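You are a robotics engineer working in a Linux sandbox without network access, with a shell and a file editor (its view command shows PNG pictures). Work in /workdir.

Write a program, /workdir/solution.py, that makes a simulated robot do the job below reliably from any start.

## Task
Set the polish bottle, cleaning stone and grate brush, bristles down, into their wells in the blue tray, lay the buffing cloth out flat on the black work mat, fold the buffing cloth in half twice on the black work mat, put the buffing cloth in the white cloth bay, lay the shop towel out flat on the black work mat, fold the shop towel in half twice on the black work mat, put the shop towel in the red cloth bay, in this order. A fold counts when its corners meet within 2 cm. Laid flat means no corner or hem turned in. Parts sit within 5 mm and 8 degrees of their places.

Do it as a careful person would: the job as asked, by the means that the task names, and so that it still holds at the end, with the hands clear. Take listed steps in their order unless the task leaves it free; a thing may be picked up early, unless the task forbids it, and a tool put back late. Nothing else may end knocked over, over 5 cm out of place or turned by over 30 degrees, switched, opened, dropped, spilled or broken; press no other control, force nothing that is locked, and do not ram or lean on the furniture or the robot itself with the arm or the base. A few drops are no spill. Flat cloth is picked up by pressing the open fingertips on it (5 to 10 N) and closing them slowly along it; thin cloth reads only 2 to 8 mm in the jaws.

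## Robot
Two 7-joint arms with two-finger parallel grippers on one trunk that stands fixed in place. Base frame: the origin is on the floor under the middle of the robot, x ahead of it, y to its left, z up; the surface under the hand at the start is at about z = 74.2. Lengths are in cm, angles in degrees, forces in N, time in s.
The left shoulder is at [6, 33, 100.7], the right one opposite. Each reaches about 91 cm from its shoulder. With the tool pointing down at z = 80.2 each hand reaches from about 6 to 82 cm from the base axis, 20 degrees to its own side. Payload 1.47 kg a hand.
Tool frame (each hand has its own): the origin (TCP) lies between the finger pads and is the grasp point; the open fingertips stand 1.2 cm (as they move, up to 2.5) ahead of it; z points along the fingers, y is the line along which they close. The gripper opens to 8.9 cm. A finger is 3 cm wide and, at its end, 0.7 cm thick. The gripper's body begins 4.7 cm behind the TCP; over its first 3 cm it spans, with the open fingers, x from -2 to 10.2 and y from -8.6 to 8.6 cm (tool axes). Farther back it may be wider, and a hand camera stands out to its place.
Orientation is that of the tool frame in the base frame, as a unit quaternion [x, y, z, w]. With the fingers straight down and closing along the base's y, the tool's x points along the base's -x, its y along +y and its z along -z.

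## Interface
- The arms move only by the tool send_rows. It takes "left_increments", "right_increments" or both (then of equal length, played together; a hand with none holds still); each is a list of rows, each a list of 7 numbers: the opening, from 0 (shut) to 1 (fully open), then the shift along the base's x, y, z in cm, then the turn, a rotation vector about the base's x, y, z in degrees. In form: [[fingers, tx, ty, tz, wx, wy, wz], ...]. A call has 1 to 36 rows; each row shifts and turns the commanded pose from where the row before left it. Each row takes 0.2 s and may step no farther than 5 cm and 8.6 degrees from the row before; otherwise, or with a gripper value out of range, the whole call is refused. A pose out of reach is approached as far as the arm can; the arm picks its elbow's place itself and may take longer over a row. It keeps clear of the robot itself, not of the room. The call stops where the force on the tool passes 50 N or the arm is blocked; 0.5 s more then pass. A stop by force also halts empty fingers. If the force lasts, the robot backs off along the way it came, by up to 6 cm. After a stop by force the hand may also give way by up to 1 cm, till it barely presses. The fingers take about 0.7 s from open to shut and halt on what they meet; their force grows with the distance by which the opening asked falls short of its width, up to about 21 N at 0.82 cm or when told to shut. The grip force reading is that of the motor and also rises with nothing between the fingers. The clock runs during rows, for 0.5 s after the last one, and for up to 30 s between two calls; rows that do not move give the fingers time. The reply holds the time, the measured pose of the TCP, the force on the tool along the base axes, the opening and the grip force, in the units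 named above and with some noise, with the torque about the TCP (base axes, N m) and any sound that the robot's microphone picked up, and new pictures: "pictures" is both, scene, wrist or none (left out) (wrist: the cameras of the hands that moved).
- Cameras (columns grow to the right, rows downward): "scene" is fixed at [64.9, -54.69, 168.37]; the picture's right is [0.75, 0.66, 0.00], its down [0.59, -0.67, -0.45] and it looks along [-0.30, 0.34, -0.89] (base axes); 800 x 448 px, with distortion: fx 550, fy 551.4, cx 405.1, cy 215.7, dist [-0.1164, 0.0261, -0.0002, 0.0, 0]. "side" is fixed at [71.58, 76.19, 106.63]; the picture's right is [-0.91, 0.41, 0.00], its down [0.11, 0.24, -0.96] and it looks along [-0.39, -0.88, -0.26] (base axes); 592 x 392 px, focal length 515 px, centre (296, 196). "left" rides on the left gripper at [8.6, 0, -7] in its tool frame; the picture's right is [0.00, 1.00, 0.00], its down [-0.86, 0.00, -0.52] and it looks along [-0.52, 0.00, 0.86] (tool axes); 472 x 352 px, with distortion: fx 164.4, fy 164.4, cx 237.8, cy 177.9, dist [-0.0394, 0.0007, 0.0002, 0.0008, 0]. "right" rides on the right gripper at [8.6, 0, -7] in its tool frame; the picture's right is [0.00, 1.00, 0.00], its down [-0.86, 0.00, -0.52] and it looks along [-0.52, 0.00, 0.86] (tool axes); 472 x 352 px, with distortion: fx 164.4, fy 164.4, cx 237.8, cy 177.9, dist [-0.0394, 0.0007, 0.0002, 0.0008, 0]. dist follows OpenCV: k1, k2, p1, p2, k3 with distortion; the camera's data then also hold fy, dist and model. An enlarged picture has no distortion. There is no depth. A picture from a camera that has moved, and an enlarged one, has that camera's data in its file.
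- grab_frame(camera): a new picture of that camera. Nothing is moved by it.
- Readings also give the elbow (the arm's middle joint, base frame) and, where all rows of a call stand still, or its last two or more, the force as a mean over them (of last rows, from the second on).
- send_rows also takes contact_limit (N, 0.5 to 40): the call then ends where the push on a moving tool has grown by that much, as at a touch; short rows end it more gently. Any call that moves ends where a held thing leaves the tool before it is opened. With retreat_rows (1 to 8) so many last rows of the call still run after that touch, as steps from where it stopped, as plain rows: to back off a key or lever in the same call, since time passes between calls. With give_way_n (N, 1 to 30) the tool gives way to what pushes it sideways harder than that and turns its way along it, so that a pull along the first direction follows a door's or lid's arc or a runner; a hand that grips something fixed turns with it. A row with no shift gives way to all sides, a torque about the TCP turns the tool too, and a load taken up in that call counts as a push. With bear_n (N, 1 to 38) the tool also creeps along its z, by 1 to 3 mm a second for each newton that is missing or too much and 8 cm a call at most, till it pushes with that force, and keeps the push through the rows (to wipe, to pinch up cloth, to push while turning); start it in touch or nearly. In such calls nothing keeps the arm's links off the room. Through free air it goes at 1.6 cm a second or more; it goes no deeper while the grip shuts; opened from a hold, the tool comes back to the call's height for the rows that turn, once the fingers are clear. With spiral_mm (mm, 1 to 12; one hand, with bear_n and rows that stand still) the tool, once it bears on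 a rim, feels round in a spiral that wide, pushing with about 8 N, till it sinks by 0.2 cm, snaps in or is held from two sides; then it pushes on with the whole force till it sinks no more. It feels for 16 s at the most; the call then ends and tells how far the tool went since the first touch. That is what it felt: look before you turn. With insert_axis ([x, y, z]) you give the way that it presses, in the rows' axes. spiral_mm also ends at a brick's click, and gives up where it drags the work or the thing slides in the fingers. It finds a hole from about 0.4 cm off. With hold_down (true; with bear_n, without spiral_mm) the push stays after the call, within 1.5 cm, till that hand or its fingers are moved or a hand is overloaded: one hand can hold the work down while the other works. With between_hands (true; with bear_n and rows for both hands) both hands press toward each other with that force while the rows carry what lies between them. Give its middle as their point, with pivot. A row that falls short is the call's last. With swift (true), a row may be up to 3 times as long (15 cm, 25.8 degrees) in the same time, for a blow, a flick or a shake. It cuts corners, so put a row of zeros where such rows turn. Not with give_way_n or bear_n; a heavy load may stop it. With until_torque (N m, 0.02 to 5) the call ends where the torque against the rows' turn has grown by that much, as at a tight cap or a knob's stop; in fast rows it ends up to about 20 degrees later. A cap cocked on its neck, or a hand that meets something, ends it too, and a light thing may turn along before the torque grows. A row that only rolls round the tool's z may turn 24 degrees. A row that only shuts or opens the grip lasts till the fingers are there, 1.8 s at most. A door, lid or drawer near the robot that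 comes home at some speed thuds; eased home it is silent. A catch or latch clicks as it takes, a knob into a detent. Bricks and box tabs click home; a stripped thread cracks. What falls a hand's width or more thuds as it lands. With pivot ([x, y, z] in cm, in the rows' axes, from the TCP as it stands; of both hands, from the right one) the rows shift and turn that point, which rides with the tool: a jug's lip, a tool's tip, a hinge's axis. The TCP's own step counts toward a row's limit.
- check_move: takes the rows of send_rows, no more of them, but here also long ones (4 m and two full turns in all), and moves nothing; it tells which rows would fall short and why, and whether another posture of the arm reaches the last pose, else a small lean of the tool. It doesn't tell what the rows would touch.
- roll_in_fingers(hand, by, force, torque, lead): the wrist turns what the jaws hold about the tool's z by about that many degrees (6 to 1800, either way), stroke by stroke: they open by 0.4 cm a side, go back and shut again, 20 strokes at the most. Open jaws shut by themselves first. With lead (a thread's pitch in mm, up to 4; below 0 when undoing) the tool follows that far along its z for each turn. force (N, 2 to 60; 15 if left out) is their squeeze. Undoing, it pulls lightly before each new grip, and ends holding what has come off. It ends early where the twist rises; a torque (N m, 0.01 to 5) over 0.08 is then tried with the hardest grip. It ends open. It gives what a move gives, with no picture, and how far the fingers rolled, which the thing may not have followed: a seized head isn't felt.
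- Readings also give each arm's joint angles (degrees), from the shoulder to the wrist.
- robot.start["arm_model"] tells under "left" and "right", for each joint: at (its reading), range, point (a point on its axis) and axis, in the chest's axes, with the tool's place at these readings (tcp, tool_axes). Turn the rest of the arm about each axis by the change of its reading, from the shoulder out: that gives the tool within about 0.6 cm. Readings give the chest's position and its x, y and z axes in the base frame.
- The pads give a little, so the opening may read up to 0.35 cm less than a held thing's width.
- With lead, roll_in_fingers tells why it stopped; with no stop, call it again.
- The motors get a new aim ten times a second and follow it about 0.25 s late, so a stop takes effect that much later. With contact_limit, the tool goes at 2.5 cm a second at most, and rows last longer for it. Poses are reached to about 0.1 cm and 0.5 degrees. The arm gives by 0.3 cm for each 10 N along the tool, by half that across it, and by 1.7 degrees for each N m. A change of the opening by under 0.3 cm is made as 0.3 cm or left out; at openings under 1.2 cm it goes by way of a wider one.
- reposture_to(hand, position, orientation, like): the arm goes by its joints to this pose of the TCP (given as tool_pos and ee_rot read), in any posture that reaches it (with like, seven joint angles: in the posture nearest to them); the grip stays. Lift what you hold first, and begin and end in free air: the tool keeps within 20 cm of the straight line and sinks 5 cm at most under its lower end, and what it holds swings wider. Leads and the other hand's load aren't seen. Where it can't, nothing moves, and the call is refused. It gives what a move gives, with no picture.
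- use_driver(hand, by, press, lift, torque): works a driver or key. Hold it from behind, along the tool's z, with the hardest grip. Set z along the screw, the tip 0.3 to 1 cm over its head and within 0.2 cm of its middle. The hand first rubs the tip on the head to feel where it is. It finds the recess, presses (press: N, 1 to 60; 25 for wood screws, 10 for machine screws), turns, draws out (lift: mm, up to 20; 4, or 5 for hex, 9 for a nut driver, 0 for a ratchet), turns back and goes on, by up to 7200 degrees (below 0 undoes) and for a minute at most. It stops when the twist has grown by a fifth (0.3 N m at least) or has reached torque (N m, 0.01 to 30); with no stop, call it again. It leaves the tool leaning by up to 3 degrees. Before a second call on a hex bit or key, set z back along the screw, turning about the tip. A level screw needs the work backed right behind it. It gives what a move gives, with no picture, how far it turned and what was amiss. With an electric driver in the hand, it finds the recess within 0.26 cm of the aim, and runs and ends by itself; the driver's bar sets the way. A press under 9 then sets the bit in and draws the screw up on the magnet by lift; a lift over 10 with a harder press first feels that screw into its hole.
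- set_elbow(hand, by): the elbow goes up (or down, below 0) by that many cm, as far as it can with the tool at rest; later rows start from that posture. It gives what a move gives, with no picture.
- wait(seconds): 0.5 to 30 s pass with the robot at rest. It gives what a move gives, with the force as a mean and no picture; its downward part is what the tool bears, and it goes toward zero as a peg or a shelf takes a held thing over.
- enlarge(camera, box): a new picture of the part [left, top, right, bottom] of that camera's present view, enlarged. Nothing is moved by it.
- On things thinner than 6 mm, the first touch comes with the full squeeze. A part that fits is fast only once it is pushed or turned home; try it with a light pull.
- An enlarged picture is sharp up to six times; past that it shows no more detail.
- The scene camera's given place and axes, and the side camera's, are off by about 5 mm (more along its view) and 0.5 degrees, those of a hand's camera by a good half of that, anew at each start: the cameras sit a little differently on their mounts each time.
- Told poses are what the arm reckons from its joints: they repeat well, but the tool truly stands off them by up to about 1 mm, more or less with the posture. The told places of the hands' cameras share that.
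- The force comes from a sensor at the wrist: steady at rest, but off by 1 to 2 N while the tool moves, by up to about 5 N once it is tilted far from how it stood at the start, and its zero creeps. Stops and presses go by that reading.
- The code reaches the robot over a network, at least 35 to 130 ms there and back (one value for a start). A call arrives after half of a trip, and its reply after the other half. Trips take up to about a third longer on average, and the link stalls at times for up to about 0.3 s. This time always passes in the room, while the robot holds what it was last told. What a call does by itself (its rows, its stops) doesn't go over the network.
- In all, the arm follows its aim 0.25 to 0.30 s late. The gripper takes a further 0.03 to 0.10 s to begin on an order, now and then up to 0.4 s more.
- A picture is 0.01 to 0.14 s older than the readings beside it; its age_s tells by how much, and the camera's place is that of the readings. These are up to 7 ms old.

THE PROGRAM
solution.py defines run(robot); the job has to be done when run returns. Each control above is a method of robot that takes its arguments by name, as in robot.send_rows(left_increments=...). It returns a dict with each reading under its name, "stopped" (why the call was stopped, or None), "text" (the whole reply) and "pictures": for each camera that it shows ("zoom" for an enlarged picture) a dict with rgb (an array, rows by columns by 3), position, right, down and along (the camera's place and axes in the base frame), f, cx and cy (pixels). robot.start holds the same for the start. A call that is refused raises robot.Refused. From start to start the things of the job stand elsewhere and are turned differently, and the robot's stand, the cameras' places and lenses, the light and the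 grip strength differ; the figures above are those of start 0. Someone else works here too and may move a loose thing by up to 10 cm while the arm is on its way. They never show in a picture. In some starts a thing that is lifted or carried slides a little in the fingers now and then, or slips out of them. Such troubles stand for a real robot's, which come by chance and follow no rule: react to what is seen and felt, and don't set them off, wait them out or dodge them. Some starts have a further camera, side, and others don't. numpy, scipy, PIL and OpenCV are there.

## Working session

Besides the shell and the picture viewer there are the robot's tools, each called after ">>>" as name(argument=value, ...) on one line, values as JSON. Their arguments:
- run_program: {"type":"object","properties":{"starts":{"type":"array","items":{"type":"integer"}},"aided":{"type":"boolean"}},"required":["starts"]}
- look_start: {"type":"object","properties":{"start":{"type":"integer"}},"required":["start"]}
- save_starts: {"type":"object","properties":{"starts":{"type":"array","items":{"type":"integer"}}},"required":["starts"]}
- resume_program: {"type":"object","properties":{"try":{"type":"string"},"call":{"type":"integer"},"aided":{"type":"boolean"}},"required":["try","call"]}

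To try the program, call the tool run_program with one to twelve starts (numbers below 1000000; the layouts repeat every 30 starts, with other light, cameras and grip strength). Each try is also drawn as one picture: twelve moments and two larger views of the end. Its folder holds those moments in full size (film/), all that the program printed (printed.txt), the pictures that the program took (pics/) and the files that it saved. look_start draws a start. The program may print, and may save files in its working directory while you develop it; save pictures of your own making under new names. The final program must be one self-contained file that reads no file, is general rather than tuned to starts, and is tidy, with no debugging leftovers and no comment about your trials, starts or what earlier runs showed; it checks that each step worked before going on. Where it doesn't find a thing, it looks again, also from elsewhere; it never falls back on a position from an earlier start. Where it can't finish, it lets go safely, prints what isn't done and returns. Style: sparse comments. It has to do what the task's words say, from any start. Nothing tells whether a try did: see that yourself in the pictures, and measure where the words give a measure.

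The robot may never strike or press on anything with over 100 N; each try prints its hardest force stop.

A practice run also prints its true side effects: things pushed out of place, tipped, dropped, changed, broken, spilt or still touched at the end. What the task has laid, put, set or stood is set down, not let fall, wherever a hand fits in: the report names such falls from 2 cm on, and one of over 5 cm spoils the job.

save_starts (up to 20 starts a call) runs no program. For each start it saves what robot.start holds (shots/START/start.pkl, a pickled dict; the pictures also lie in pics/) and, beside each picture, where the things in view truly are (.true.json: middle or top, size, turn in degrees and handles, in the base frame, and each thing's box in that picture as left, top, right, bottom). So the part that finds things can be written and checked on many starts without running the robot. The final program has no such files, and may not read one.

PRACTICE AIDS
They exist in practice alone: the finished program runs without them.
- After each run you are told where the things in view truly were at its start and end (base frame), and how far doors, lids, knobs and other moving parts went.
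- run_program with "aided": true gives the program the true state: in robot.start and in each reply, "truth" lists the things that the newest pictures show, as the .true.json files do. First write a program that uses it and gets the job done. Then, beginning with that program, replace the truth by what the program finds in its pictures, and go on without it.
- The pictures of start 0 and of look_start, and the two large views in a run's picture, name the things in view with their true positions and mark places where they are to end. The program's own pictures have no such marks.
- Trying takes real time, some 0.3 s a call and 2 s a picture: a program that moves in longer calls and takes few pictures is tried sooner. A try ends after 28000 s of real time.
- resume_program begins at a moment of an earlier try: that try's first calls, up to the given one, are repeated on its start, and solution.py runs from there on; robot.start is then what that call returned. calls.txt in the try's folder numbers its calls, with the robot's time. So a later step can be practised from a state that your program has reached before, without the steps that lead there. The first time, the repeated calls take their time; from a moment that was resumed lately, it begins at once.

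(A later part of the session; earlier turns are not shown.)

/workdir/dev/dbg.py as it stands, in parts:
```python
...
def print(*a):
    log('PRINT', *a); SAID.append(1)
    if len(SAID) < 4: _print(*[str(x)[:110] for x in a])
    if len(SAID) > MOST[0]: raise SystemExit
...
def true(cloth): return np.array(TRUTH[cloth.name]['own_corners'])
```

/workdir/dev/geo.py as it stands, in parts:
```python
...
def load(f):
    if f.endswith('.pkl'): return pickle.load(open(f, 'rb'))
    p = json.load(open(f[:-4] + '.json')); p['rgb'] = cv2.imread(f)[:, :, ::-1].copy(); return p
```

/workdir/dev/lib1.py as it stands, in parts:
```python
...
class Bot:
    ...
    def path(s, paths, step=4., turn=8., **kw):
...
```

```bash
cd /workdir && cat src/p2_things.py && cat src/p4_parts.py
```

```text
class Part:
    """A part's own frame lies in its middle, x along its length, z up when it stands as it should."""

    def __init__(self, name, size, well, model, tint, grip_height):
        self.name, self.size, self.well, self.model = name, vec(size), vec(well), model
        self.tint, self.grip_height = tint, grip_height

    def resting(self, xy, angle, lie, floor=MAT):
        axes = turn(0, 0, angle) @ turn(LIES[lie])
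        return Pose(vec(xy, floor + np.abs(axes[2]) @ self.size / 2), axes)


LIES = {'upright': (0, 0, 0), 'side': (90, 0, 0), 'end': (0, 90, 0), 'back': (180, 0, 0)}
BOTTLE = Part('polish bottle', (3.8, 3.8, 11.9), (-12.78, 9.58), Model([
    layers((circle(1.15), 4.25), (circle(1.15), 5.95)),
    layers((circle(1.75), -5.95), (circle(1.9), -5.7), (circle(1.9), 2.7), (circle(1.7), 3.5), (circle(1.1), 4.2))]), 'blue', 7.6)
STONE = Part('cleaning stone', (7.1, 3.1, 4.2), (-4.08, 9.58), Model(faces=box_faces(7.05, 3.05, 4.2)), 'grey', 4.2)
BRUSH = Part('grate brush', (14.1, 2.9, 3.8), (9.42, 9.58), Model([
    layers((rectangle(14.1, 2.2), -.3), (rectangle(14.1, 2.9), .1), (rectangle(14.1, 2.9), 1.5), (rectangle(14.1, 2.2), 1.9))]), 'tan', 4.2)
PARTS = (BOTTLE, STONE, BRUSH)
WELL_RIMS = [circle(1.97, BOTTLE.well, 24), rectangle(7.27, 3.3, STONE.well), rectangle(14.3, 3.1, BRUSH.well)]
WELLS = Model(rings=[layers((rim, 0)) for rim in WELL_RIMS])
TRAY_RIM = rectangle(36.4, 25.2)
TRAY_HULL = layers((TRAY_RIM, TABLE - STRIP), (TRAY_RIM, 0), (rectangle(36.4, 18.8, (0, -3.2)), TRAY_TOP - STRIP))
MAT_RIM = rectangle(36, 33.6)
WORK_MAT = Model(rings=[layers((MAT_RIM, 0))], spacing=1)
WHITE_BAY, RED_BAY, BAY_SIZE = vec(-9, -3.2), vec(9, -3.2), vec(17.6, 18)


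def figures(part):
    """For each way a part can lie: its height above the floor, edges and colours as seen from above, and the turns to try."""
    half, whole = np.arange(0, 180, 7.5), np.arange(0, 360, 7.5)
    if part is BOTTLE:
        cap = rectangle(1.3, 1.6, (5.1, 0))
        return {'upright': (11.9, [circle(1.15, sides=6)], [(circle(.8), 'blue')], [0]),
                'end': (2.2, [rectangle(9.6, 3.9, (-1.15, 0))], [(cap, 'blue'), (rectangle(1, 1.6, (3.1, 0)), 'white')], whole)}
    if part is STONE:
        return {lie: (z, [rectangle(a, b)], [(rectangle(a - 1.4, b - 1.4), 'grey')], half)
                for lie, (a, b, z) in {'upright': (7.1, 3.1, 4.2), 'side': (7.1, 4.2, 3.1), 'end': (4.2, 3.1, 7.1)}.items()}
    block = rectangle(14.1, 2.2, (0, -.8))
    return {'upright': (3.6, [rectangle(14.1, 2.9)], [(rectangle(13, 2), 'tan')], half),
            'side': (2.6, [block], [(rectangle(13, 1.4, (0, -.8)), 'tan')], whole),
            'back': (2, [rectangle(14.1, 2.9)], [(rectangle(13, 2.9), 'tan')], half),
            'end': (14.1, [rectangle(2.2, 2.9, (.8, 0))], [(rectangle(1.6, 2.2, (.8, 0)), 'tan')], whole)}


# ---------------------------------------------------------------- the tray and the parts

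NUDGES = .15 * np.array([(0, 0), (1, 0), (-1, 0), (0, 1), (0, -1), (2, 0), (-2, 0), (1, 1), (-1, -1), (1, -1), (-1, 1), (0, 2), (0, -2)])


class Bench(Body):
    def __init__(self, robot):
        super().__init__(robot)
        self.tray = self.mat = None
        self.seated, self.loose = [], {}

    def in_tray(self, xy, z=STRIP):
        return vec(self.tray.apply(vec(xy, 0))[:2], z)

    def park(self, hand):
        place = vec(42, 38, 98) if hand == 'left' else vec(58, self.tray.place[1] + 3, 94)
        self.fly({hand: (place, SIDE[hand] * 180)})

    def survey(self):
        """Finds the tray and the mat, and from the tray's wells the true place of the right hand's camera."""
        here = self.place('right')
        self.move({'left': [dict(to=vec(42, 38, 100), width=FULL_WIDTH)],
                   'right': [dict(to=vec(max(here[0], 46), max(here[1], -20), 102), width=FULL_WIDTH)]})
        for hand in HANDS:
            self.raise_elbow(hand)
        for spot in (None, (48, -16), (56, -12), (44, -22)):
            views = self.overview(spot, (-90,), 102) if spot else [self.look('right')]
            guesses = self.tray_guesses(views)
            if guesses and self.calibrate_right(guesses[0], views):
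                break
        else:
            raise Trouble('the tray is not clearly seen')
        around = self.in_tray((0, 31))[:2]
        for yaw in (-90, -230, -150):
            views = self.overview(around, (yaw,))
            xy, angle, _ = search(views, Grid(around - 36, around + 36, .4), MAT, [MAT_RIM], [], np.arange(-9, 10, 3), 1)[0]
            self.mat, met = fit(views, WORK_MAT, Pose(vec(xy, MAT), turn(0, 0, angle)), reaches=(1.5, .7, .3))
            if met > .35:
                self.loose = {part: self.candidates(part, views)[0][1] for part in PARTS}
                return views
        raise Trouble('the mat is not clearly seen')

    def calibrate_right(self, guess, views):
        self.tray, mount, fits = guess, self.mounts['right'], []
        for yaw in sorted((-255, -180, -90), key=lambda a: abs(a - self.yaw('right'))):
            self.fly({'right': (self.in_tray((3, 9.5), 96) if yaw == -180 else self.in_tray((2, 11), 92), yaw)})
            views = views + [self.look('right')]
        for guess in self.tray_guesses(views):
            for shift in (0, 1.2, -1.2):
                mount.offset = np.zeros(6)
                fits.append((*fit(views, WELLS, guess.moved(vec(shift, np.zeros(5))), reaches=(.9, .6, .4, .25, .15), mount=mount), mount.offset))
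        self.tray, met, offset = max(fits, key=lambda f: f[1], default=(guess, 0, 0))
        mount.offset = offset if met > .65 else np.zeros(6)
        return met > .65

    def tray_guesses(self, views):
        """Likely poses of the tray, sought round its red bay."""
        grid = Grid((10, -75), (95, 10), .25)
        red = np.any([seen & (colour('red', rgb) > .5) for rgb, seen in (view.plan(grid, MAT) for view in views)], axis=0)
        count, _, stats, centres = cv2.connectedComponentsWithStats(np.uint8(red))
        if count < 2 or stats[1:, 4].max() * grid.cell ** 2 < 50:
            return []
        around = grid.low + centres[1 + stats[1:, 4].argmax()][::-1] * grid.cell - RED_BAY
        patches = [(rectangle(34, 5.5, (0, 9.6)), 'blue'), (rectangle(15, 15, RED_BAY), 'red')]
        found = search(views, Grid(around - 30, around + 30, .25), STRIP + .2, [TRAY_RIM], patches, np.arange(-21, 22, 3))
        return [Pose(vec(xy, STRIP), turn(0, 0, angle)) for xy, angle, _ in found]

    def overview(self, centre, yaws, height=103):
        views = []
        for yaw in yaws:
            self.fly({'right': (vec(max(centre[0] + 4, 47), centre[1], height), yaw)})
            views.append(self.look('right'))
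        return views

    def refit_tray(self, busy=None):
        """Follows the tray, which may have been shifted, by its outline and by the wells that are surely empty."""
        model = Model([TRAY_HULL], [ring for ring, part in zip(WELLS.rings, PARTS) if part not in self.seated + [busy]], spacing=.5)
        self.make_way('right')
        for rise in (0, 5):
            views = []
            for xy, z, yaw in (((4, 6), 96, -90), ((4, 11), 94, -180)):
                self.fly({'right': (self.in_tray(vec(xy) + rise, z + rise), yaw)})
                views.append(self.look('right'))
            fits = [fit(views, model, pose, reaches=(1, .6, .4, .25, .15)) for pose in [self.tray] + self.tray_guesses(views)]
            tray, met = max(fits, key=lambda f: f[1])
            if met > .5:
                self.tray = tray if np.abs(tray.apply(TRAY_HULL) - self.tray.apply(TRAY_HULL)).max() > .2 else self.tray
                return views
        raise Trouble('the tray is not clearly seen')

    def candidates(self, part, views):
        """Ways the part may be lying, the likeliest first."""
        grid, found = Grid(self.mat.place[:2] - (26, 46), self.mat.place[:2] + (36, 34), .25), []
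        for lie, (z, rings, patches, angles) in figures(part).items():
            for xy, angle, score in search(views, grid, MAT + z, rings, patches, angles):
                pose, met = fit(views, part.model, part.resting(xy, angle, lie))
                found.append((met * score * (1 if lie == 'upright' else .9), pose, lie))
        return sorted(found, key=lambda f: -f[0])

    def grip_yaw(self, hand, part, pose, lie):
        """The yaw for a grip across the part from above that best clears the bottle in its well."""
        if part is BOTTLE and lie == 'upright':
            return wrist_yaw(hand, pose.place, 180)
        length = max(pose.axes.T * part.size[:, None], key=lambda a: norm(a[:2]))
        options = {wrist_yaw(hand, pose.place, bearing(length) + a) for a in (0, 180)}

        def cost(yaw):
            x, y, _ = (self.in_tray(BOTTLE.well) - pose.place) @ tool_axes(yaw)
            gap = max(-x - 4, x - 11.5, abs(y) - 7.5) if BOTTLE in self.seated else 9
            return abs(yaw - SIDE[hand] * 180) + 200 * max(4 - gap, 0)
        return min(options, key=cost)

    def hand_for(self, place):
        spare = {h: spare_reach(h, place) for h in HANDS}
        return 'left' if spare['right'] < min(.5, spare['left'] - 2) else 'right'

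    def approach(self, part, pose, lie):
        """Hovers over the supposed part, at last closely, and returns the hand and the pose seen from there, or None."""
        hand = self.hand_for(pose.place)
        self.make_way(hand)
        top, views = 2 * pose.place[2] - MAT, []
        for height in (max(top + 6, 91), top + 5):
            self.fly({hand: (vec(pose.place[:2], height), self.grip_yaw(hand, part, pose, lie))}, min(height, 91))
            views.append(self.look(hand))
            if self.tray_gap(pose.place) < 1:
                pose, met = fit(views, part.model, pose, vec(3, 3, 2, 8, 8, 30), (1.2, .7, .4, .25, .15), floor=STRIP + .3)
            else:
                pose, met = fit(views[-1:], part.model, pose)
            if met < .55:
                return None
            if top + 5 > 90:
                break
        return hand, pose

    def make_way(self, hand):
        other = HANDS[hand == 'left']
        if SIDE[other] * (self.place(other)[1] - (34 if other == 'left' else self.tray.place[1] + 6)) < 0:
            self.park(other)
        if hand == 'left':
            self.calibrate_left()

    def calibrate_left(self):
        mount, views = self.mounts['left'], []
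        if mount.offset.any():
            return
        for yaw, z in ((180, 103), (270, 98)):
            self.fly({'left': (vec(self.mat.place[:2] + (0, 8), z), yaw)})
            views.append(self.look('left'))
        fit(views, WORK_MAT, self.mat, HELD_STILL, (1.2, .8, .5, .3), mount)

    def locate(self, part, views):
        """Finds the part, starting from these views, and ends with a hand hovering over it."""
        mat = self.mat.place[:2]
        spots = [(mat, (-90, -230)), (mat + (12, 0), (-180,)), (mat + (0, -22), (-180, -90), 96), (mat + (0, 14), (-90,))]
        for spot in [None] + spots:
            if spot:
                self.make_way('right')
                views = self.overview(*spot)
            for _ in range(3):
                found = self.candidates(part, views) if views else []
                if not found or found[0][0] < .15:
                    break
                seen = self.approach(part, *found[0][1:])
                if seen:
                    return seen + found[0][2:]
                hand = self.hand_for(found[0][1].place)
                self.fly({hand: (vec(self.place(hand)[:2], 98), self.yaw(hand))})
                views = [self.look(hand)]
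        raise Trouble(f'the {part.name} is not to be found')

    def take(self, hand, place, yaw, width, lean=(0, 0)):
        back = -tool_axes(yaw, lean)[:, 2]
        clear = np.clip(self.place(hand)[2] - place[2] - .5, 3, 7)
        over = dict(to=place + back * clear, yaw=yaw, lean=lean, width=min(width + 2.2, FULL_WIDTH), rows=2)
        self.go(hand, *([dict(over, z=self.place(hand)[2])] if norm(lean) > 3 else []), over)
        if self.go(hand, dict(to=place), contact_limit=6):
            raise Trouble('the fingers met something on the way down')
        self.go(hand, dict(width=0, rows=4), dict(rows=2))
        self.check_hold(hand, width)

    def check_hold(self, hand, width):
        if abs(self.opening(hand) - width + .05) > .4:
            raise Trouble('the part is not in the fingers')

    def set_down(self, hand, height):
        """Lowers what the hand holds till it rests, as it should at this height of the TCP, and lets go."""
        for limit in (3, 4, 6):
            self.go(hand, dict(z=height - 1.2), contact_limit=limit, may_empty=True)
            if self.place(hand)[2] < height + 1 or self.opening(hand) < 1.5:
                break
        self.let_go(hand)

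    def let_go(self, hand):
        self.go(hand, dict(width=min(self.opening(hand) + 1.2, FULL_WIDTH), rows=2), dict(rows=2), may_empty=True)
        self.go(hand, dict(by=-5 * self.axes(hand)[:, 2]))

    def clearance(self, part, start, end):
        """How far the way from start to end keeps from the other loose parts."""
        gaps = [99]
        for other, pose in self.loose.items():
            if other is not part and other not in self.seated:
                length = max(pose.axes.T * other.size[:, None], key=lambda a: norm(a[:2]))[:2]
                spine = pose.place[:2] + np.linspace(-.4, .4, 5)[:, None] * length
                gaps.append(np.linalg.norm(np.linspace(start[:2], end[:2], 30)[:, None] - spine, axis=-1).min() - 1.9)
        return min(gaps)

    def free_spot(self, part):
        spots = [vec(x, self.mat.place[1] + y) for x in np.arange(44, min(self.mat.place[0] + 13, 59), 2) for y in range(-6, 11, 2)]
        return max(spots, key=lambda s: min(self.clearance(part, s - (12, 4), s + (7, 2)), 9) - abs(s[0] - 49) / 4 - abs(s[1] + 2) / 8)

    def insert(self, part, pose):
        hand, width = 'right', part.size[1]
        place = vec(pose.place[:2], pose.place[2] - part.size[2] / 2 + part.grip_height)
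        self.take(hand, place, self.grip_yaw(hand, part, pose, 'upright'), width)
        upright = dict(yaw=bearing(self.tray.axes[:, 0]) - 180, lean=(0, 0))
        off_centre = (place - self.place(hand)) @ self.axes(hand)[:, 0]
        well = self.in_tray(part.well - (off_centre, 0), part.grip_height + STRIP + 2.6)
        beside = self.in_tray(part.well + (0, 7 + part.size[0] / 5), well[2])
        is_clear = self.clearance(part, place, beside) > part.size[0] / 2 + 1.5 and self.tray_gap(place) > part.size[0] / 2
        high = part.grip_height + MAT + 4.9
        self.go(hand, dict(z=high - 2.4 * is_clear), step=2)
        self.check_hold(hand, width)
        self.go(hand, dict(upright, to=beside, z=high - 2.4 * is_clear), dict(to=beside, rows=2), dict(to=well), dict(rows=2), step=2.2)
        self.check_hold(hand, width)
        if not self.sink(hand, well, upright, part.grip_height):
            self.go(hand, dict(z=high + 2), dict(to=beside, z=high + 2), dict(to=vec(self.free_spot(part), high)), step=2.2)
            self.set_down(hand, part.grip_height + MAT)
            raise Trouble('the part did not sink into its well')
        self.let_go(hand)

    def sink(self, hand, well, upright, grip_height):
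        """Lowers the held part into its well, trying a little to each side where it meets the rim."""
        rim, home = grip_height + STRIP, grip_height + WELL_FLOOR
        if self.go(hand, dict(upright, to=well, z=rim + .5, rows=5), contact_limit=3):
            return False
        for nudge in NUDGES:
            spot = well + self.tray.axes @ vec(nudge, 0)
            self.go(hand, dict(z=rim + .4), dict(upright, to=spot, z=rim + .4, rows=2))
            self.go(hand, dict(upright, to=spot, z=home - .8, rows=12), contact_limit=3)
            if self.place(hand)[2] < rim - .6:
                if self.place(hand)[2] > home + .25:
                    self.go(hand, dict(rows=5), bear_n=6)
                return True
        return False

    def tray_gap(self, place):
        return (np.abs((place - self.tray.place) @ self.tray.axes)[:2] - TRAY_RIM[0]).max()

    def is_seated(self, part):
        views = self.refit_tray(part)
        home = part.resting(self.in_tray(part.well)[:2], bearing(self.tray.axes[:, 0]), 'upright', WELL_FLOOR)
        pose, met = fit(views, part.model, home, vec(1, 1, 1, 3, 3, 3), (.5, .3, .2, .15), floor=STRIP + .3)
        log('seat', pose.place - home.place, met, Rotation.from_matrix(pose.axes @ home.axes.T).as_rotvec(degrees=True))
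        top = views[0].sample(views[0].project(pose.apply(layers((circle(.6), part.size[2] / 2))))[0][None])
        is_home = norm(pose.place - home.place) < (.95 if part is BOTTLE else .42) and pose.axes[2, 2] > .99
        return met > .6 and is_home and colour(part.tint, top).mean() > .5

    def shift(self, hand, part, pose, lie, spin):
        """Carries the part, as it lies, to a free spot and turns it there."""
        yaw = self.grip_yaw(hand, part, pose, lie)
        spot = self.free_spot(part)
        yaw = min((yaw, wrist_yaw(hand, pose.place, yaw + 180)), key=lambda a: abs(a + spin - wrist_yaw(hand, spot, 180)))
        tall = np.abs(pose.axes[2]) @ part.size
        grip = max(min(tall * .62, tall - 2), tall - 4, 2.8)
        place = vec(pose.place[:2], pose.place[2] - tall / 2 + grip)
        lean = reaching_lean(hand, place)
        width = np.abs(tool_axes(yaw)[:, 1] @ pose.axes) @ part.size if part is not BOTTLE else part.size[1]
        self.fly({hand: (vec(place[:2], max(place[2] + 7, 88)), yaw)}, 88)
        self.take(hand, place, yaw, width, lean)
        along = toward(yaw + spin) * (lean @ toward(yaw))
        high = max(place[2] + 1, grip + MAT + 4.9)
        self.go(hand, dict(z=high, lean=reaching_lean(hand, vec(place[:2], high))), dict(to=vec(spot, high), yaw=wrist_yaw(hand, spot, yaw + spin), lean=along), step=2.2)
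        self.check_hold(hand, width)
        self.set_down(hand, grip + MAT)

    def rearrange(self, hand, part, pose, lie):
        """One step toward having the part upright within the right hand's reach: a shift, or a quarter tumble."""
        if lie == 'upright':
            return self.shift(hand, part, pose, lie, 0)
        rising = 2 if abs(pose.axes[2, 2]) < .5 and (part is not BRUSH or lie == 'end') else 0
        tall, wide = np.abs(pose.axes[2]) @ part.size, part.size[rising]
        leans = vec(62, -28) if tall < wide else vec(-28, 62)
        out = unit(pose.place[:2] - SHOULDER['right'])
        up = pose.axes[:, rising]
        if (part is STONE or rising == 0) and up[:2] @ out * leans[0] > 0:
            up = -up
        spin = wrap(bearing(-out * leans[0]) - bearing(up))
        if abs(spin) > 25 or norm(self.free_spot(part) - pose.place[:2]) > 5 or pose.place[2] - tall / 2 > MAT + .5:
            return self.shift(hand, part, pose, lie, spin)
        out = -unit(up[:2]) * np.sign(leans[0])
        first, last = max(tall / 2, 2.7), max(wide / 2, 2.7)
        place = pose.place + (first - tall / 2) * UP + (last - wide / 2) * up
        yaw = wrist_yaw('right', place, bearing(out) + 180)
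        width = np.abs(np.cross(up, UP) @ pose.axes) @ part.size if part is not BOTTLE else part.size[1]
        self.take('right', place, yaw, width, out * leans[0])
        self.go('right', dict(z=MAT + np.hypot(first, last) + 1.2), dict(lean=out * leans[1]), step=2, spin=6)
        self.check_hold('right', width)
        self.set_down('right', last + MAT)

    def back_off(self):
        """Sets down whatever a hand still holds and lifts both hands clear."""
        for hand in HANDS * 2:
            try:
                if self.width[hand] < .1 and self.opening(hand) > 1.5:
                    self.set_down(hand, MAT + 3)
                here = vec(self.place(hand)[:2], max(self.place(hand)[2], 96))
                if self.width[hand] < FULL_WIDTH or self.place(hand)[2] < 95:
                    self.go(hand, dict(z=max(self.place(hand)[2], 86), width=max(self.width[hand], 3)),
                            dict(to=here, lean=reaching_lean(hand, here)), dict(width=FULL_WIDTH))
            except Trouble as trouble:
                print(f'While backing off: {trouble}')

    def stow(self, part, views):
        for attempt in range(12):
            try:
                hand, pose, lie = self.locate(part, views)
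                self.loose[part] = pose
                if lie == 'upright' and norm((pose.place - self.in_tray(part.well))[:2]) < 1 and self.is_seated(part):
                    break
                if lie != 'upright' or hand != 'right' or spare_reach(hand, pose.place) < .5 or self.tray_gap(pose.place) < 1:
                    self.rearrange(hand, part, pose, lie)
                    self.back_off()
                else:
                    self.insert(part, pose)
                    if self.is_seated(part):
                        break
            except Trouble as trouble:
                print(f'{part.name}: {trouble}')
                self.back_off()
                self.refit_tray(part)
            views = [self.look('right')]
        else:
            raise Trouble(f'the {part.name} is not in its well')
        self.seated.append(part)
```

```bash
cd /workdir && cat src/p1_vision.py; ls dev; cat dev/r3.py dev/mk.sh dev/rs.sh dev/lg.sh dev/zs.sh; cat dev/dbg.py 2>/dev/null
```

```text
# ---------------------------------------------------------------- pictures

class Mount:
    """What is learnt about one camera: its offset from the told place, and its colour cast."""

    def __init__(self):
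        self.offset = np.zeros(6)
        self.white = None


class View:
    def __init__(self, picture, mount, opening=None):
        self.mount, self.opening = mount, opening
        self.told_axes = np.array([picture[k] for k in ('right', 'down', 'along')], float)
        self.told_place = vec(picture['position'])
        self.focal = vec(picture['f'], picture.get('fy') or picture['f'])
        self.centre = vec(picture['cx'], picture['cy']) - .5
        self.dist = picture.get('dist')
        self.rgb = cv2.GaussianBlur(np.asarray(picture['rgb'], np.float32)[..., :3], (0, 0), .6) + 4
        if mount.white is None:
            mount.white = self.neutral()
        self.rgb /= mount.white

    @property
    def place(self):
        return self.told_place + self.mount.offset[:3] @ self.told_axes

    @property
    def axes(self):
        return turn(self.mount.offset[3:]) @ self.told_axes

    def neutral(self):
        """The cast of the grey table and the black mat, which fill most of the work area."""
        rgb, seen = self.plan(Grid((25, -45), (70, 45), 1), TABLE)
        tint = np.log(rgb[seen] / rgb[seen][:, 1:2])
        mode = vec(.1, 0, -.1)
        for radius in (.4, .25, .15, .1, .1):
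            near = np.linalg.norm(tint - mode, axis=1) < radius
            mode = np.median(tint[near], axis=0) if near.any() else mode
        return np.exp(mode).astype(np.float32)

    def project(self, points):
        """Pixels of these points, and whether they are in view and clear of the own hand."""
        q = (np.asarray(points, float) - self.place) @ self.axes.T
        depth = np.maximum(q[..., 2], 1e-3)
        x, y = np.clip(q[..., 0] / depth, -2, 2), np.clip(q[..., 1] / depth, -2, 2)
        seen = q[..., 2] > 1
        if self.opening is not None:
            gap = (self.opening / 2 - .2) / 13
            seen &= (y < .08 + .08 * (self.opening / 8.9) ** 3) | ((np.abs(x) < gap) & (y < .6))
        if self.dist is not None:
            k1, k2, p1, p2, k3 = self.dist
            r2 = x * x + y * y
            k = 1 + r2 * (k1 + r2 * (k2 + r2 * k3))
            x, y = x * k + 2 * p1 * x * y + p2 * (r2 + 2 * x * x), y * k + p1 * (r2 + 2 * y * y) + 2 * p2 * x * y
        uv = np.stack([x, y], -1) * self.focal + self.centre
        seen &= ((uv > 1) & (uv < vec(self.rgb.shape[1::-1]) - 2)).all(-1)
        return uv, seen

    def sample(self, uv):
        return cv2.remap(self.rgb, uv.astype(np.float32), None, cv2.INTER_LINEAR, borderMode=cv2.BORDER_REPLICATE)

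    def plan(self, grid, z):
        """The picture as seen from straight above, true for things at height z."""
        uv, seen = self.project(np.dstack([grid.xy, np.full(grid.shape, z)]))
        return self.sample(uv), seen


class Grid:
    """Cells over the table; rows run along x, columns along y."""

    def __init__(self, low, high, cell):
        self.low, self.cell = vec(low), cell
        self.xy = np.dstack(np.meshgrid(*(np.arange(a, b, cell) for a, b in zip(low, high)), indexing='ij'))
        self.shape = self.xy.shape[:2]


def ramp(v, a, b):
    return np.clip((v - a) / (b - a), 0, 1)


def colour(name, rgb):
    """How surely each pixel has that colour, from 0 to 1, whatever its brightness."""
    red, blue = np.log(rgb[..., 0] / rgb[..., 1]), np.log(rgb[..., 2] / rgb[..., 1])
    if name == 'red':
        return ramp(red, .5, .7)
    if name == 'blue':
        return ramp(blue - red, .3, .5)
    if name == 'tan':
        return ramp(red, .06, .12) * ramp(red, .5, .4) * ramp(blue, -.15, -.25) * ramp(blue, -.85, -.7)
    if name == 'yellow':
        return ramp(blue, -.45, -.68) * ramp(red, -.1, 0)
    if name == 'green':
        return ramp(red + blue, -.18, -.38) * ramp(red, -.02, -.12) * ramp(blue, .05, -.05)
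    return ramp(np.hypot(red, blue), .25, .12)


# ---------------------------------------------------------------- rigid things

def rectangle(length, width, centre=(0, 0)):
    return np.array([[1, 1], [-1, 1], [-1, -1], [1, -1]]) * vec(length, width) / 2 + centre


def circle(radius, centre=(0, 0), sides=16):
    return np.array([toward(a) for a in np.arange(sides) * 360 / sides]) * radius + centre


def layers(*rings):
    return np.vstack([np.c_[ring, np.full(len(ring), z)] for ring, z in rings])


def box_faces(*size):
    square = layers((rectangle(1, 1), .5))
    return [np.roll(square * (1, 1, side), k, 1) * size for k in range(3) for side in (1, -1)]


class Pose:
    def __init__(self, place, axes):
        self.place, self.axes = vec(place), np.asarray(axes, float)

    def apply(self, points):
        return points @ self.axes.T + self.place

    def moved(self, step):
        return Pose(self.place + step[:3], turn(step[3:]) @ self.axes)


class Model:
    """A thing as convex solids, seen by their silhouettes, as faces of a box, and as flat rings that are dark inside."""

    def __init__(self, solids=(), rings=(), faces=(), spacing=.35):
        self.solids, self.rings, self.faces, self.spacing = solids, rings, faces, spacing

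    def outline(self, view, pose, floor=0):
        """Points on the visible edges, their outward directions in the picture, and whether the outside is brighter."""
        eye = (view.place - pose.place) @ pose.axes
        loops = [(ring, 1, None) for ring in self.rings]
        loops += [(face, 0, None) for face in self.faces if unit(eye - face.mean(0)) @ unit(face.mean(0)) > .15]
        hulls = []
        for solid in self.solids:
            uv = view.project(pose.apply(solid))[0].astype(np.float32)
            order = cv2.convexHull(uv, returnPoints=False)[:, 0]
            loops.append((solid[order], 0, list(hulls)))
            hulls.append(uv[order])
        out = []
        for loop, sign, covers in loops:
            loop = np.vstack([loop, loop[:1]])
            along = np.r_[0, np.cumsum(np.linalg.norm(np.diff(loop, axis=0), axis=1))]
            marks = np.arange(self.spacing / 2, along[-1], self.spacing)
            points, ahead = (np.stack([np.interp(marks + d, along, c) for c in loop.T], 1) for d in (0, .02))
            uv, seen = view.project(pose.apply(points))
            normal = (view.project(pose.apply(ahead))[0] - uv)[:, ::-1] * (1, -1)
            normal /= np.maximum(np.linalg.norm(normal, axis=1, keepdims=True), 1e-9)
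            normal *= np.sign(((uv - uv.mean(0)) * normal).sum())
            for cover in covers or ():
                seen &= np.array([cv2.pointPolygonTest(cover, tuple(p), True) < -1 for p in uv.tolist()])
            above = pose.apply(points)[:, 2] > floor
            seen &= above
            out.append((points[seen], normal[seen], np.full(seen.sum(), sign), above.sum()))
        points, normals, signs, counts = zip(*out)
        return np.vstack(points), np.vstack(normals), np.hstack(signs), sum(counts)


def find_edges(view, uv, normals, signs, reach):
    """Offsets, in pixels along the normals, to the nearest clear edges, and how clear they are."""
    steps = np.arange(-np.ceil(2 * reach) - 2, np.ceil(2 * reach) + 3) / 2
    lines = uv[:, None] + steps[None, :, None] * normals[:, None]
    profile = sum(view.sample(lines + k * normals[:, None, ::-1] * (1, -1)) for k in (-1.5, 0, 1.5))
    level = cv2.blur(profile.mean(-1), (13, 1))[:, 1:-1]
    slope = (profile[:, 2:] - profile[:, :-2]) / level[..., None]
    steps = steps[1:-1]
    signs = signs[:, None]
    strength = np.where(signs == 0, np.sqrt((slope ** 2).mean(-1)), np.maximum(signs * slope.mean(-1), 0))
    before, here, after = strength[:, :-2], strength[:, 1:-1], strength[:, 2:]
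    merit = np.tanh(here / .08) * np.exp(-.7 * (steps[1:-1] / reach) ** 2) * ((here >= before) & (here > after))
    rows, best = np.arange(len(uv)), merit.argmax(1)
    a, b, c = before[rows, best], here[rows, best], after[rows, best]
    offsets = steps[1:-1][best] + np.clip((a - c) / np.minimum(2 * (a - 2 * b + c), -1e-9), -.5, .5) / 2
    return offsets, np.tanh((b / .035) ** 2) * (merit[rows, best] > 0)


ON_TABLE = vec(3, 3, .001, .001, .001, 30)
HELD_STILL = np.full(6, .001)
MOUNT_PLAY = vec(.3, .3, .3, .3, .3, .3)


def fit(views, model, pose, freedom=ON_TABLE, reaches=(.7, .4, .25, .15), mount=None, floor=0):
    """Draws a pose, and a camera's offset if its mount is given, onto the edges; also tells the share of edges met."""
    spread = vec(freedom, MOUNT_PLAY if mount else [])
    state = vec(np.zeros(6), mount.offset if mount else [])

    def pixels(view, points, state):
        if mount:
            mount.offset = state[6:]
        return view.project(pose.moved(state[:6]).apply(points))[0]

    met = 0
    for reach in reaches:
        slopes, gaps, weights, scales, wanted = [], [], [], [], 0
        for view in views:
            points, normals, signs, count = model.outline(view, pose.moved(state[:6]), floor)
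            if len(points) <= .2 * count:
                continue
            wanted += max(len(points), .7 * count)
            scale = max(reach * view.focal[0] / norm(pose.place - view.place), 1.5)
            uv = pixels(view, points, state)
            gap, weight = find_edges(view, uv, normals, signs, scale)
            slopes.append(np.stack([((pixels(view, points, state + d) - uv) * normals).sum(1) / .01
                                    for d in np.eye(len(state)) * .01], 1))
            pixels(view, points, state)
            gaps.append(gap), weights.append(weight), scales.append(np.full(len(gap), scale / 2))
        if not wanted:
            return pose, 0
        slopes, gaps, weights, scales = np.vstack(slopes), np.hstack(gaps), np.hstack(weights), np.hstack(scales)
        step = np.zeros(len(state))
        for _ in range(5):
            w = weights / (1 + ((gaps - slopes @ step) / scales) ** 2) ** 2
            step = np.linalg.solve(slopes.T * w @ slopes + np.diag(spread ** -2.), slopes.T @ (w * gaps) - state / spread ** 2)
        state = state + step
        hits = weights * np.exp(-((gaps - slopes @ step) / scales) ** 2 / 2)
        facing = np.stack([(slopes[:, :2] @ toward(a)) ** 2 for a in range(0, 180, 10)]) / ((slopes[:, :2] ** 2).sum(1) + 1e-9)
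        met = (hits.sum() + (facing @ hits / (facing.sum(1) + 1e-9)).min() * len(hits)) / 2 / wanted
        if mount:
            mount.offset = state[6:]
    return pose.moved(state[:6]), float(met)


def search(views, grid, z, rings, patches, angles, count=3):
    """The likeliest places and turns of a flat figure at height z: rings show as edges, patches by their colour."""
    plans = [view.plan(grid, z) for view in views]
    share = np.array([seen for _, seen in plans], np.float32)
    share /= np.maximum(share.sum(0), 1)
    edges, tints = np.zeros((18,) + grid.shape, np.float32), {name: 0 for _, name in patches}
    for (rgb, _), weight in zip(plans, share):
        dx, dy = np.gradient(cv2.GaussianBlur(np.log(rgb), (0, 0), .8) / grid.cell, axis=(0, 1))
        power = (dx ** 2 + dy ** 2).mean(-1) + 1e-6
        clear = np.tanh(power / .012)
        crest = clear * weight * power / cv2.dilate(power, np.ones((3, 3)))
        for k, (c, s) in enumerate(map(toward, np.arange(18) * 10.)):
            edges[k] += crest * (((dx * c + dy * s) ** 2).mean(-1) / power) ** 3
        for name in tints:
            tints[name] += weight * colour(name, rgb) * (1 - clear if name == 'grey' else 1)
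    half = int(max(np.abs(shape).max() * 1.2 for shape in list(rings) + [p for p, _ in patches]) / grid.cell) + 3

    def mean_over(image, shape, filled):
        kernel = np.zeros((2 * half + 1,) * 2, np.uint8)
        corners = np.round((shape[:, ::-1] / grid.cell + half) * 16).astype(np.int32)
        if filled:
            cv2.fillPoly(kernel, [corners], 255, cv2.LINE_AA, 4)
        else:
            cv2.polylines(kernel, [corners], False, 255, 1, cv2.LINE_AA, 4)
        return cv2.filter2D(image, -1, kernel / np.float32(kernel.sum()), borderType=cv2.BORDER_CONSTANT)

    best, best_angle = np.full(grid.shape, -np.inf), np.zeros(grid.shape)
    for angle in angles:
        spin = turn(0, 0, angle)[:2, :2].T
        sides = [np.array([a, b]) for ring in rings for a, b in zip(ring @ spin, np.roll(ring @ spin, 1, 0))]
        score = np.mean([np.log(mean_over(edges[round(bearing(s[1] - s[0]) / 10 + 9) % 18], s, False) + .05) for s in sides], 0)
        for shape, name in patches:
            score += np.log(mean_over(tints[name], shape @ spin, True) + .05)
        best_angle[score > best] = angle
        best = np.maximum(best, score)
    found = []
    for _ in range(count):
        at = np.unravel_index(best.argmax(), grid.shape)
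        found.append((grid.xy[at], best_angle[at], float(np.exp(best[at]))))
        best[np.linalg.norm(grid.xy - grid.xy[at], axis=-1) < 2] = -np.inf
    return found


dbg.py
e1.py
e10.py
e11.py
e12.py
e13.py
e14.py
e15.py
e16.py
e17.py
e18.py
e19.py
e2.py
e20.py
e21.py
e22.py
e23.py
e24.py
e25.py
e26.py
e27.py
e28.py
e29.py
e3.py
e4.py
e5.py
e6.py
e7.py
e8.py
e9.py
ey.py
geo.py
last.sh
lg.sh
lib0.py
lib1.py
mk.sh
mont.py
mt.py
ov.py
pk.py
pv.py
r1.py
r2.py
r3.py
rs.sh
show.sh
summ.py
summ2.py
sv.py
t1.py
t2.py
t3.py
t4.py
t5.py
t6.py
t7.py
vt.py
x1.py
x2.py
x3.py
x4.py
zm.sh
zs.sh
def run(robot):
    b = Folder(Spy(robot)); BENCH[0] = b
    try:
        views = b.survey()
        for part in PARTS: b.stow(part, views)
        b.park('right'); b.calibrate_left(); state(b)
        for cloth in CLOTHS[:1]:
            b.last_seen = b.mat.place[:2] + (0, 34)
            sheet = b.inspect(cloth)
            if spare_reach('right', b.far_grips(sheet)['right'].station(4)['to']) < .7:
                b.fetch(cloth, sheet); sheet = b.inspect(cloth)
            b.spread(cloth, sheet); sheet = b.inspect(cloth); state(b)
            b.first_fold(cloth, sheet); sheet = b.inspect(cloth); state(b)
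    except Exception: print(traceback.format_exc()[-100:]); log(traceback.format_exc())
cd /workdir; cat src/p[0-8]*.py dev/dbg.py "$@" > solution.py; python3 -m py_compile solution.py; rm -rf __pycache__
# usage: rs.sh run body.py -> solution.py that resumes with the state of that run
cd /workdir; echo "S = $(grep -h '^STATE' runs/$1/log.txt | head -1 | sed -E 's/^STATE ([0-9]+ )?//')" > /tmp/S.py
cat >> /tmp/S.py <<'F'
def run(robot):
    b = restore(robot, S)
    try: body(b)
    except Exception: print(traceback.format_exc()[-100:]); log(traceback.format_exc())
F
sh dev/mk.sh /tmp/S.py $2
# usage: lg.sh run [from-pattern] -> the cloth part of a log, shortened
awk -v p="${2:-STATE}" '$0 ~ p {f=1} f' /workdir/runs/$1/log.txt | grep -v "^  File\|^    [a-z~^]\|^Traceback" | sed -E 's/ ey [-0-9]+ j7 [-0-9]+ J\[[^]]*\]//g; s/^STATE ([0-9]+).*/STATE \1/; s/ send / /; s/ +/ /g; s/\[ /[/g; s/, /,/g' | cut -c1-${3:-210}
# usage: zs.sh run cols width [pattern] -> sheet of the enlarged pictures of a run
cd /workdir; python3 dev/pk.py $2 $3 $(grep -E "#[0-9]+ ${4:-zoom}" runs/$1/log.txt | sed -E 's/ *#([0-9]+).*/\1/' | xargs printf "runs/$1/v%03d.pkl ")
import pickle, time, traceback
np.set_printoptions(precision=2, suppress=True, linewidth=200)
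_print = print
LOG = open('log.txt', 'w', buffering=1)
TRUTH = {}
CALLS = [0]
def log(*a): _print(*a, file=LOG)
SAID = []
def print(*a):
    log('PRINT', *a); SAID.append(1)
    if len(SAID) < 4: _print(*[str(x)[:110] for x in a])
    if len(SAID) > MOST[0]: raise SystemExit
MOST = [6]
def short(x):
    if isinstance(x, Pose): return f'<{x.place} {bearing(x.axes[:, 0]):.0f}>'
    if isinstance(x, (list, tuple)): return '(' + ' '.join(short(v) for v in x[:5]) + ')'
    if isinstance(x, dict): return '{' + ' '.join(f'{k}:{short(v)}' for k, v in x.items()) + '}'
    if isinstance(x, float): return f'{x:.2f}'
    if isinstance(x, np.ndarray): return str(x).replace('\n', '') if x.size < 13 else f'arr{x.shape}'
    if isinstance(x, Sheet): return f'[area {x.area:.0f} corners {x.corners.round(1).tolist()} sides {x.sides} gaps {x.gaps}]'
    if isinstance(x, Grip): return f'[{x.edge} yaw {x.yaw:.0f}]'
    if callable(x): return ''
    if hasattr(x, 'name'): return x.name
    if isinstance(x, (View, Model, Grid, Mount)) or hasattr(x, 'robot'): return ''
    return str(x)
class Spy:
    def __init__(s, robot): s._r = robot; s.start = robot.start; s.Refused = robot.Refused; s.last = robot.start; s.note(robot.start)
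    def note(s, r):
        if 'left_tool_pos' in r: s.last = r
        for t in r.get('truth') or []: TRUTH[t['name']] = t
    def __getattr__(s, name):
        def f(**k):
            CALLS[0] += 1; r = getattr(s._r, name)(**k); s.note(r)
            if name in ('send_rows', 'set_elbow', 'reposture_to'):
                hs = [h for h in HANDS if h + '_increments' in k or k.get('hand') == h]
                odd = [l[:200] for l in r['text'].split('\n') if any(w in l for w in ('out of reach', 'leant', 'sound', 'heard', 'spiral', 'felt'))]
                log(f'   #{CALLS[0]} t{r["time_s"]}', name[:4], {a: b for a, b in k.items() if 'incr' not in a} or '', *[f'{h[0]} {vec(r[h + "_tool_pos"])} F{r[h + "_ft_force"]} op {r[h + "_opening"]} gf {r[h + "_gripper_force"]} ey {r[h + "_elbow"][1]:.0f} j7 {r[h + "_joint angles"][6]:.0f} J{np.round(r[h + "_joint angles"][:5]).astype(int).tolist()}' for h in hs], (r['stopped'] or '')[15:75], *odd)
            elif name == 'check_move': log(f'   #{CALLS[0]} check', r['text'][:200].replace('\n', ' '))
            elif name in ('grab_frame', 'enlarge'):
                p = list(r['pictures'].values())[0]; cam = k['camera']
                pickle.dump(dict(p, truth=r.get('truth'), hand=cam, offset=BENCH[0].mounts[cam].offset if cam in HANDS else None, white=BENCH[0].mounts[cam].white if cam in HANDS else None, pose={a: b for a, b in s.last.items() if a not in ('pictures', 'truth', 'arm_model')}), open(f'v{CALLS[0]:03d}.pkl', 'wb'))
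                log(f'   #{CALLS[0]} {"look" if name == "grab_frame" else "zoom"} {cam}')
                for t in r.get('truth') or []:
                    if 'own_corners' in t and t['name'] == WATCH[0]:
                        c = np.array(t['own_corners']); D = lambda *p: vec([np.linalg.norm(c[i] - c[j]) for i, j in p]).round(1)
                        line = f"      true {str(c.round(1).tolist()).replace(' ', '')} d {D((0, 1), (1, 2), (2, 3), (3, 0), (0, 2), (1, 3))} open {t['lies_open']} top {t['top_z']}"
                        if line != getattr(s, 'line', 0): log(line)
                        s.line = line
                    elif t['name'] == WATCH[0]: log('      true', t['centre'], 'yaw', t['yaw'], 'tilt', t['tilt'])
            return r
        return f
BENCH = [None]; WATCH = [None]
def traced(owner, name):
    g = getattr(owner, name) if owner else globals()[name]
    def f(*a, **k):
        if owner:
            BENCH[0] = a[0]
            for x in a[1:2]:
                if hasattr(x, 'name'): WATCH[0] = x.name
            log(name, short(a[1:]))
        out = g(*a, **k)
        if out is not None: log(' ->', name, short(out))
        return out
    setattr(owner, name, f) if owner else globals().__setitem__(name, f)
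def trace(owner, *names):
    for n in names:
        if owner is None or hasattr(owner, n): traced(owner, n)
trace(Bench, 'survey', 'calibrate_right', 'candidates', 'approach', 'locate', 'insert', 'is_seated', 'back_off', 'stow', 'rearrange', 'shift', 'refit_tray', 'free_spot', 'calibrate_left')
trace(None, 'fit')
trace(Folder, 'inspect', 'aim', 'pinch', 'tighten', 'fetch', 'spread', 'first_fold', 'second_fold', 'put_away', 'smooth', 'lay_out', 'pack', 'unfold', 'adjust', 'drop_cloth')
def state(b): log('STATE', CALLS[0], repr(dict(tray=(b.tray.place.tolist(), bearing(b.tray.axes[:, 0])), mat=(b.mat.place.tolist(), bearing(b.mat.axes[:, 0])), mounts={h: (m.offset.tolist(), m.white.tolist()) for h, m in b.mounts.items()})))
def restore(robot, S):
    b = Folder(Spy(robot)); BENCH[0] = b; b.seated = list(PARTS)
    b.tray, b.mat = (Pose(S[k][0], turn(0, 0, S[k][1])) for k in ('tray', 'mat'))
    for h, (o, w) in S['mounts'].items(): b.mounts[h].offset, b.mounts[h].white = vec(o), np.float32(w)
    b.last_seen = b.work_spot(); state(b); return b
def zoom(b, h, box=(100, 60, 372, 260)): b.robot.enlarge(camera=h, box=list(box))
CAMS = {}
def peek(b, X, rad=9, cam='side'):
    if cam not in CAMS: CAMS[cam] = b.robot.grab_frame(camera=cam)['pictures'][cam]
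    p = CAMS[cam]; H, W = p['rgb'].shape[:2]
    d = vec(X) - p['position']; z = d @ p['along']; u = p['cx'] + p['f'] * (d @ p['right']) / z; v = p['cy'] + p['f'] * (d @ p['down']) / z; w = p['f'] * rad / z
    b.robot.enlarge(camera=cam, box=[int(max(0, u - w)), int(max(0, v - w * .6)), int(min(W, u + w)), int(min(H, v + w * .6))])
def true(cloth): return np.array(TRUTH[cloth.name]['own_corners'])
```

```bash
cd /workdir && ls; ls runs | tail -15; python3 - <<'E'
import json
d=json.load(open('shots/0/pics/000_scene.true.json')) if __import__('os').path.exists('shots/0/pics/000_scene.true.json') else None
print(json.dumps(d)[:5000])
E
cat dev/x4.py; cat dev/e28.py | head -80
```

```text
dev
pics
runs
shots
solution.py
src
start0
view
054_start0
054_start14
054_start18
054_start3
054_start6
054_start9
055_start0
055_start3
055_start9
056_start0
057_start0
058_start0
059_start0
060_start0
061_start0
{"time_s": 0.0, "things": [{"name": "polish bottle", "centre": [46.0, -0.5, 80.1], "size": [3.8, 3.8, 11.9], "yaw": 168.0, "tilt": 0, "foot_top_z": [74.2, 86.1], "box": [504, 148, 532, 193]}, {"name": "cleaning stone", "centre": [33.0, -6.5, 76.3], "size": [3.1, 7.1, 4.2], "yaw": -17.0, "tilt": 0, "foot_top_z": [74.2, 78.4], "box": [424, 144, 463, 181]}, {"name": "grate brush", "centre": [51.1, -21.3, 76.1], "size": [2.9, 14.1, 3.8], "yaw": -60.0, "tilt": 0, "foot_top_z": [74.2, 78.0], "box": [430, 256, 510, 290]}, {"name": "buffing cloth", "centre": [29.9, 26.3, 74.5], "corners": [[40.0, 38.9, 74.1], [19.6, 39.8, 74.1], [20.8, 13.5, 74.1], [39.4, 12.4, 74.1]], "top_z": 76.7, "own_corners": [[19.6, 39.8, 74.1], [20.8, 13.5, 74.1], [39.4, 12.4, 74.1], [40.0, 38.9, 74.1]], "lies_open": 0.64, "box": [478, 12, 593, 128]}, {"name": "black work mat", "top": [40.6, -11.1, 74.2], "size":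 [33.6, 36.0], "yaw": -90.0}, {"name": "white cloth bay", "top": [31.6, -45.3, 74.3], "size": [18.0, 17.6], "yaw": -90.0}, {"name": "shop towel", "centre": [59.6, 26.7, 74.9], "corners": [[53.7, 40.7, 75.2], [45.8, 15.9, 74.2], [67.5, 12.9, 74.1], [72.2, 38.2, 74.1]], "top_z": 77.6, "own_corners": [[54.1, 40.9, 74.1], [45.8, 15.9, 74.2], [67.5, 12.9, 74.1], [72.2, 38.2, 74.1]], "lies_open": 0.61, "box": [558, 78, 717, 204]}, {"name": "red cloth bay", "top": [49.6, -45.3, 74.3], "size": [18.0, 17.6], "yaw": -90.0}, {"name": "care kit tray", "centre": [40.6, -42.1, 75.5], "size": [25.2, 36.4, 3.0], "yaw": -90.0, "tilt": 0, "foot_top_z": [74.0, 77.0], "box": [221, 209, 475, 454]}]}
def body(b):
    cloth = CLOTHS[0]; sheet = b.inspect(cloth)
    b.first_fold(cloth, sheet); sheet = b.inspect(cloth); state(b); peek(b, true(cloth)[0] + (7, -3, 1), 12)
    b.second_fold(cloth, sheet); sheet = b.inspect(cloth); state(b); peek(b, true(cloth)[0] + (7, -3, 1), 12)
def run(robot):
    b = Bot(robot); N = 'shop towel'; mx, my = 45.6, -11.1; Y = (270, -90)
    for k in range(3):
        b.snap('left'); b.cloth(N)
        c = np.array(b.truth[N]['own_corners'])[:, :2]
        dl, dr = ((3.5, -.8), (0.5, -1.2)) if k == 0 else ((3, 0), (3, 0))
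        press_drag(b, {'left': (c[3] + [-1.6, -2], dl, 270), 'right': (c[2] + [-1.6, 2], dr, -90)})
        both(b, [(mx - 8, 86)], 13, my - 4, Y); b.zoom('left', [50, 30, 400, 290]); b.zoom('right', [50, 30, 400, 290])
    b.snap('left'); b.cloth(N)
```

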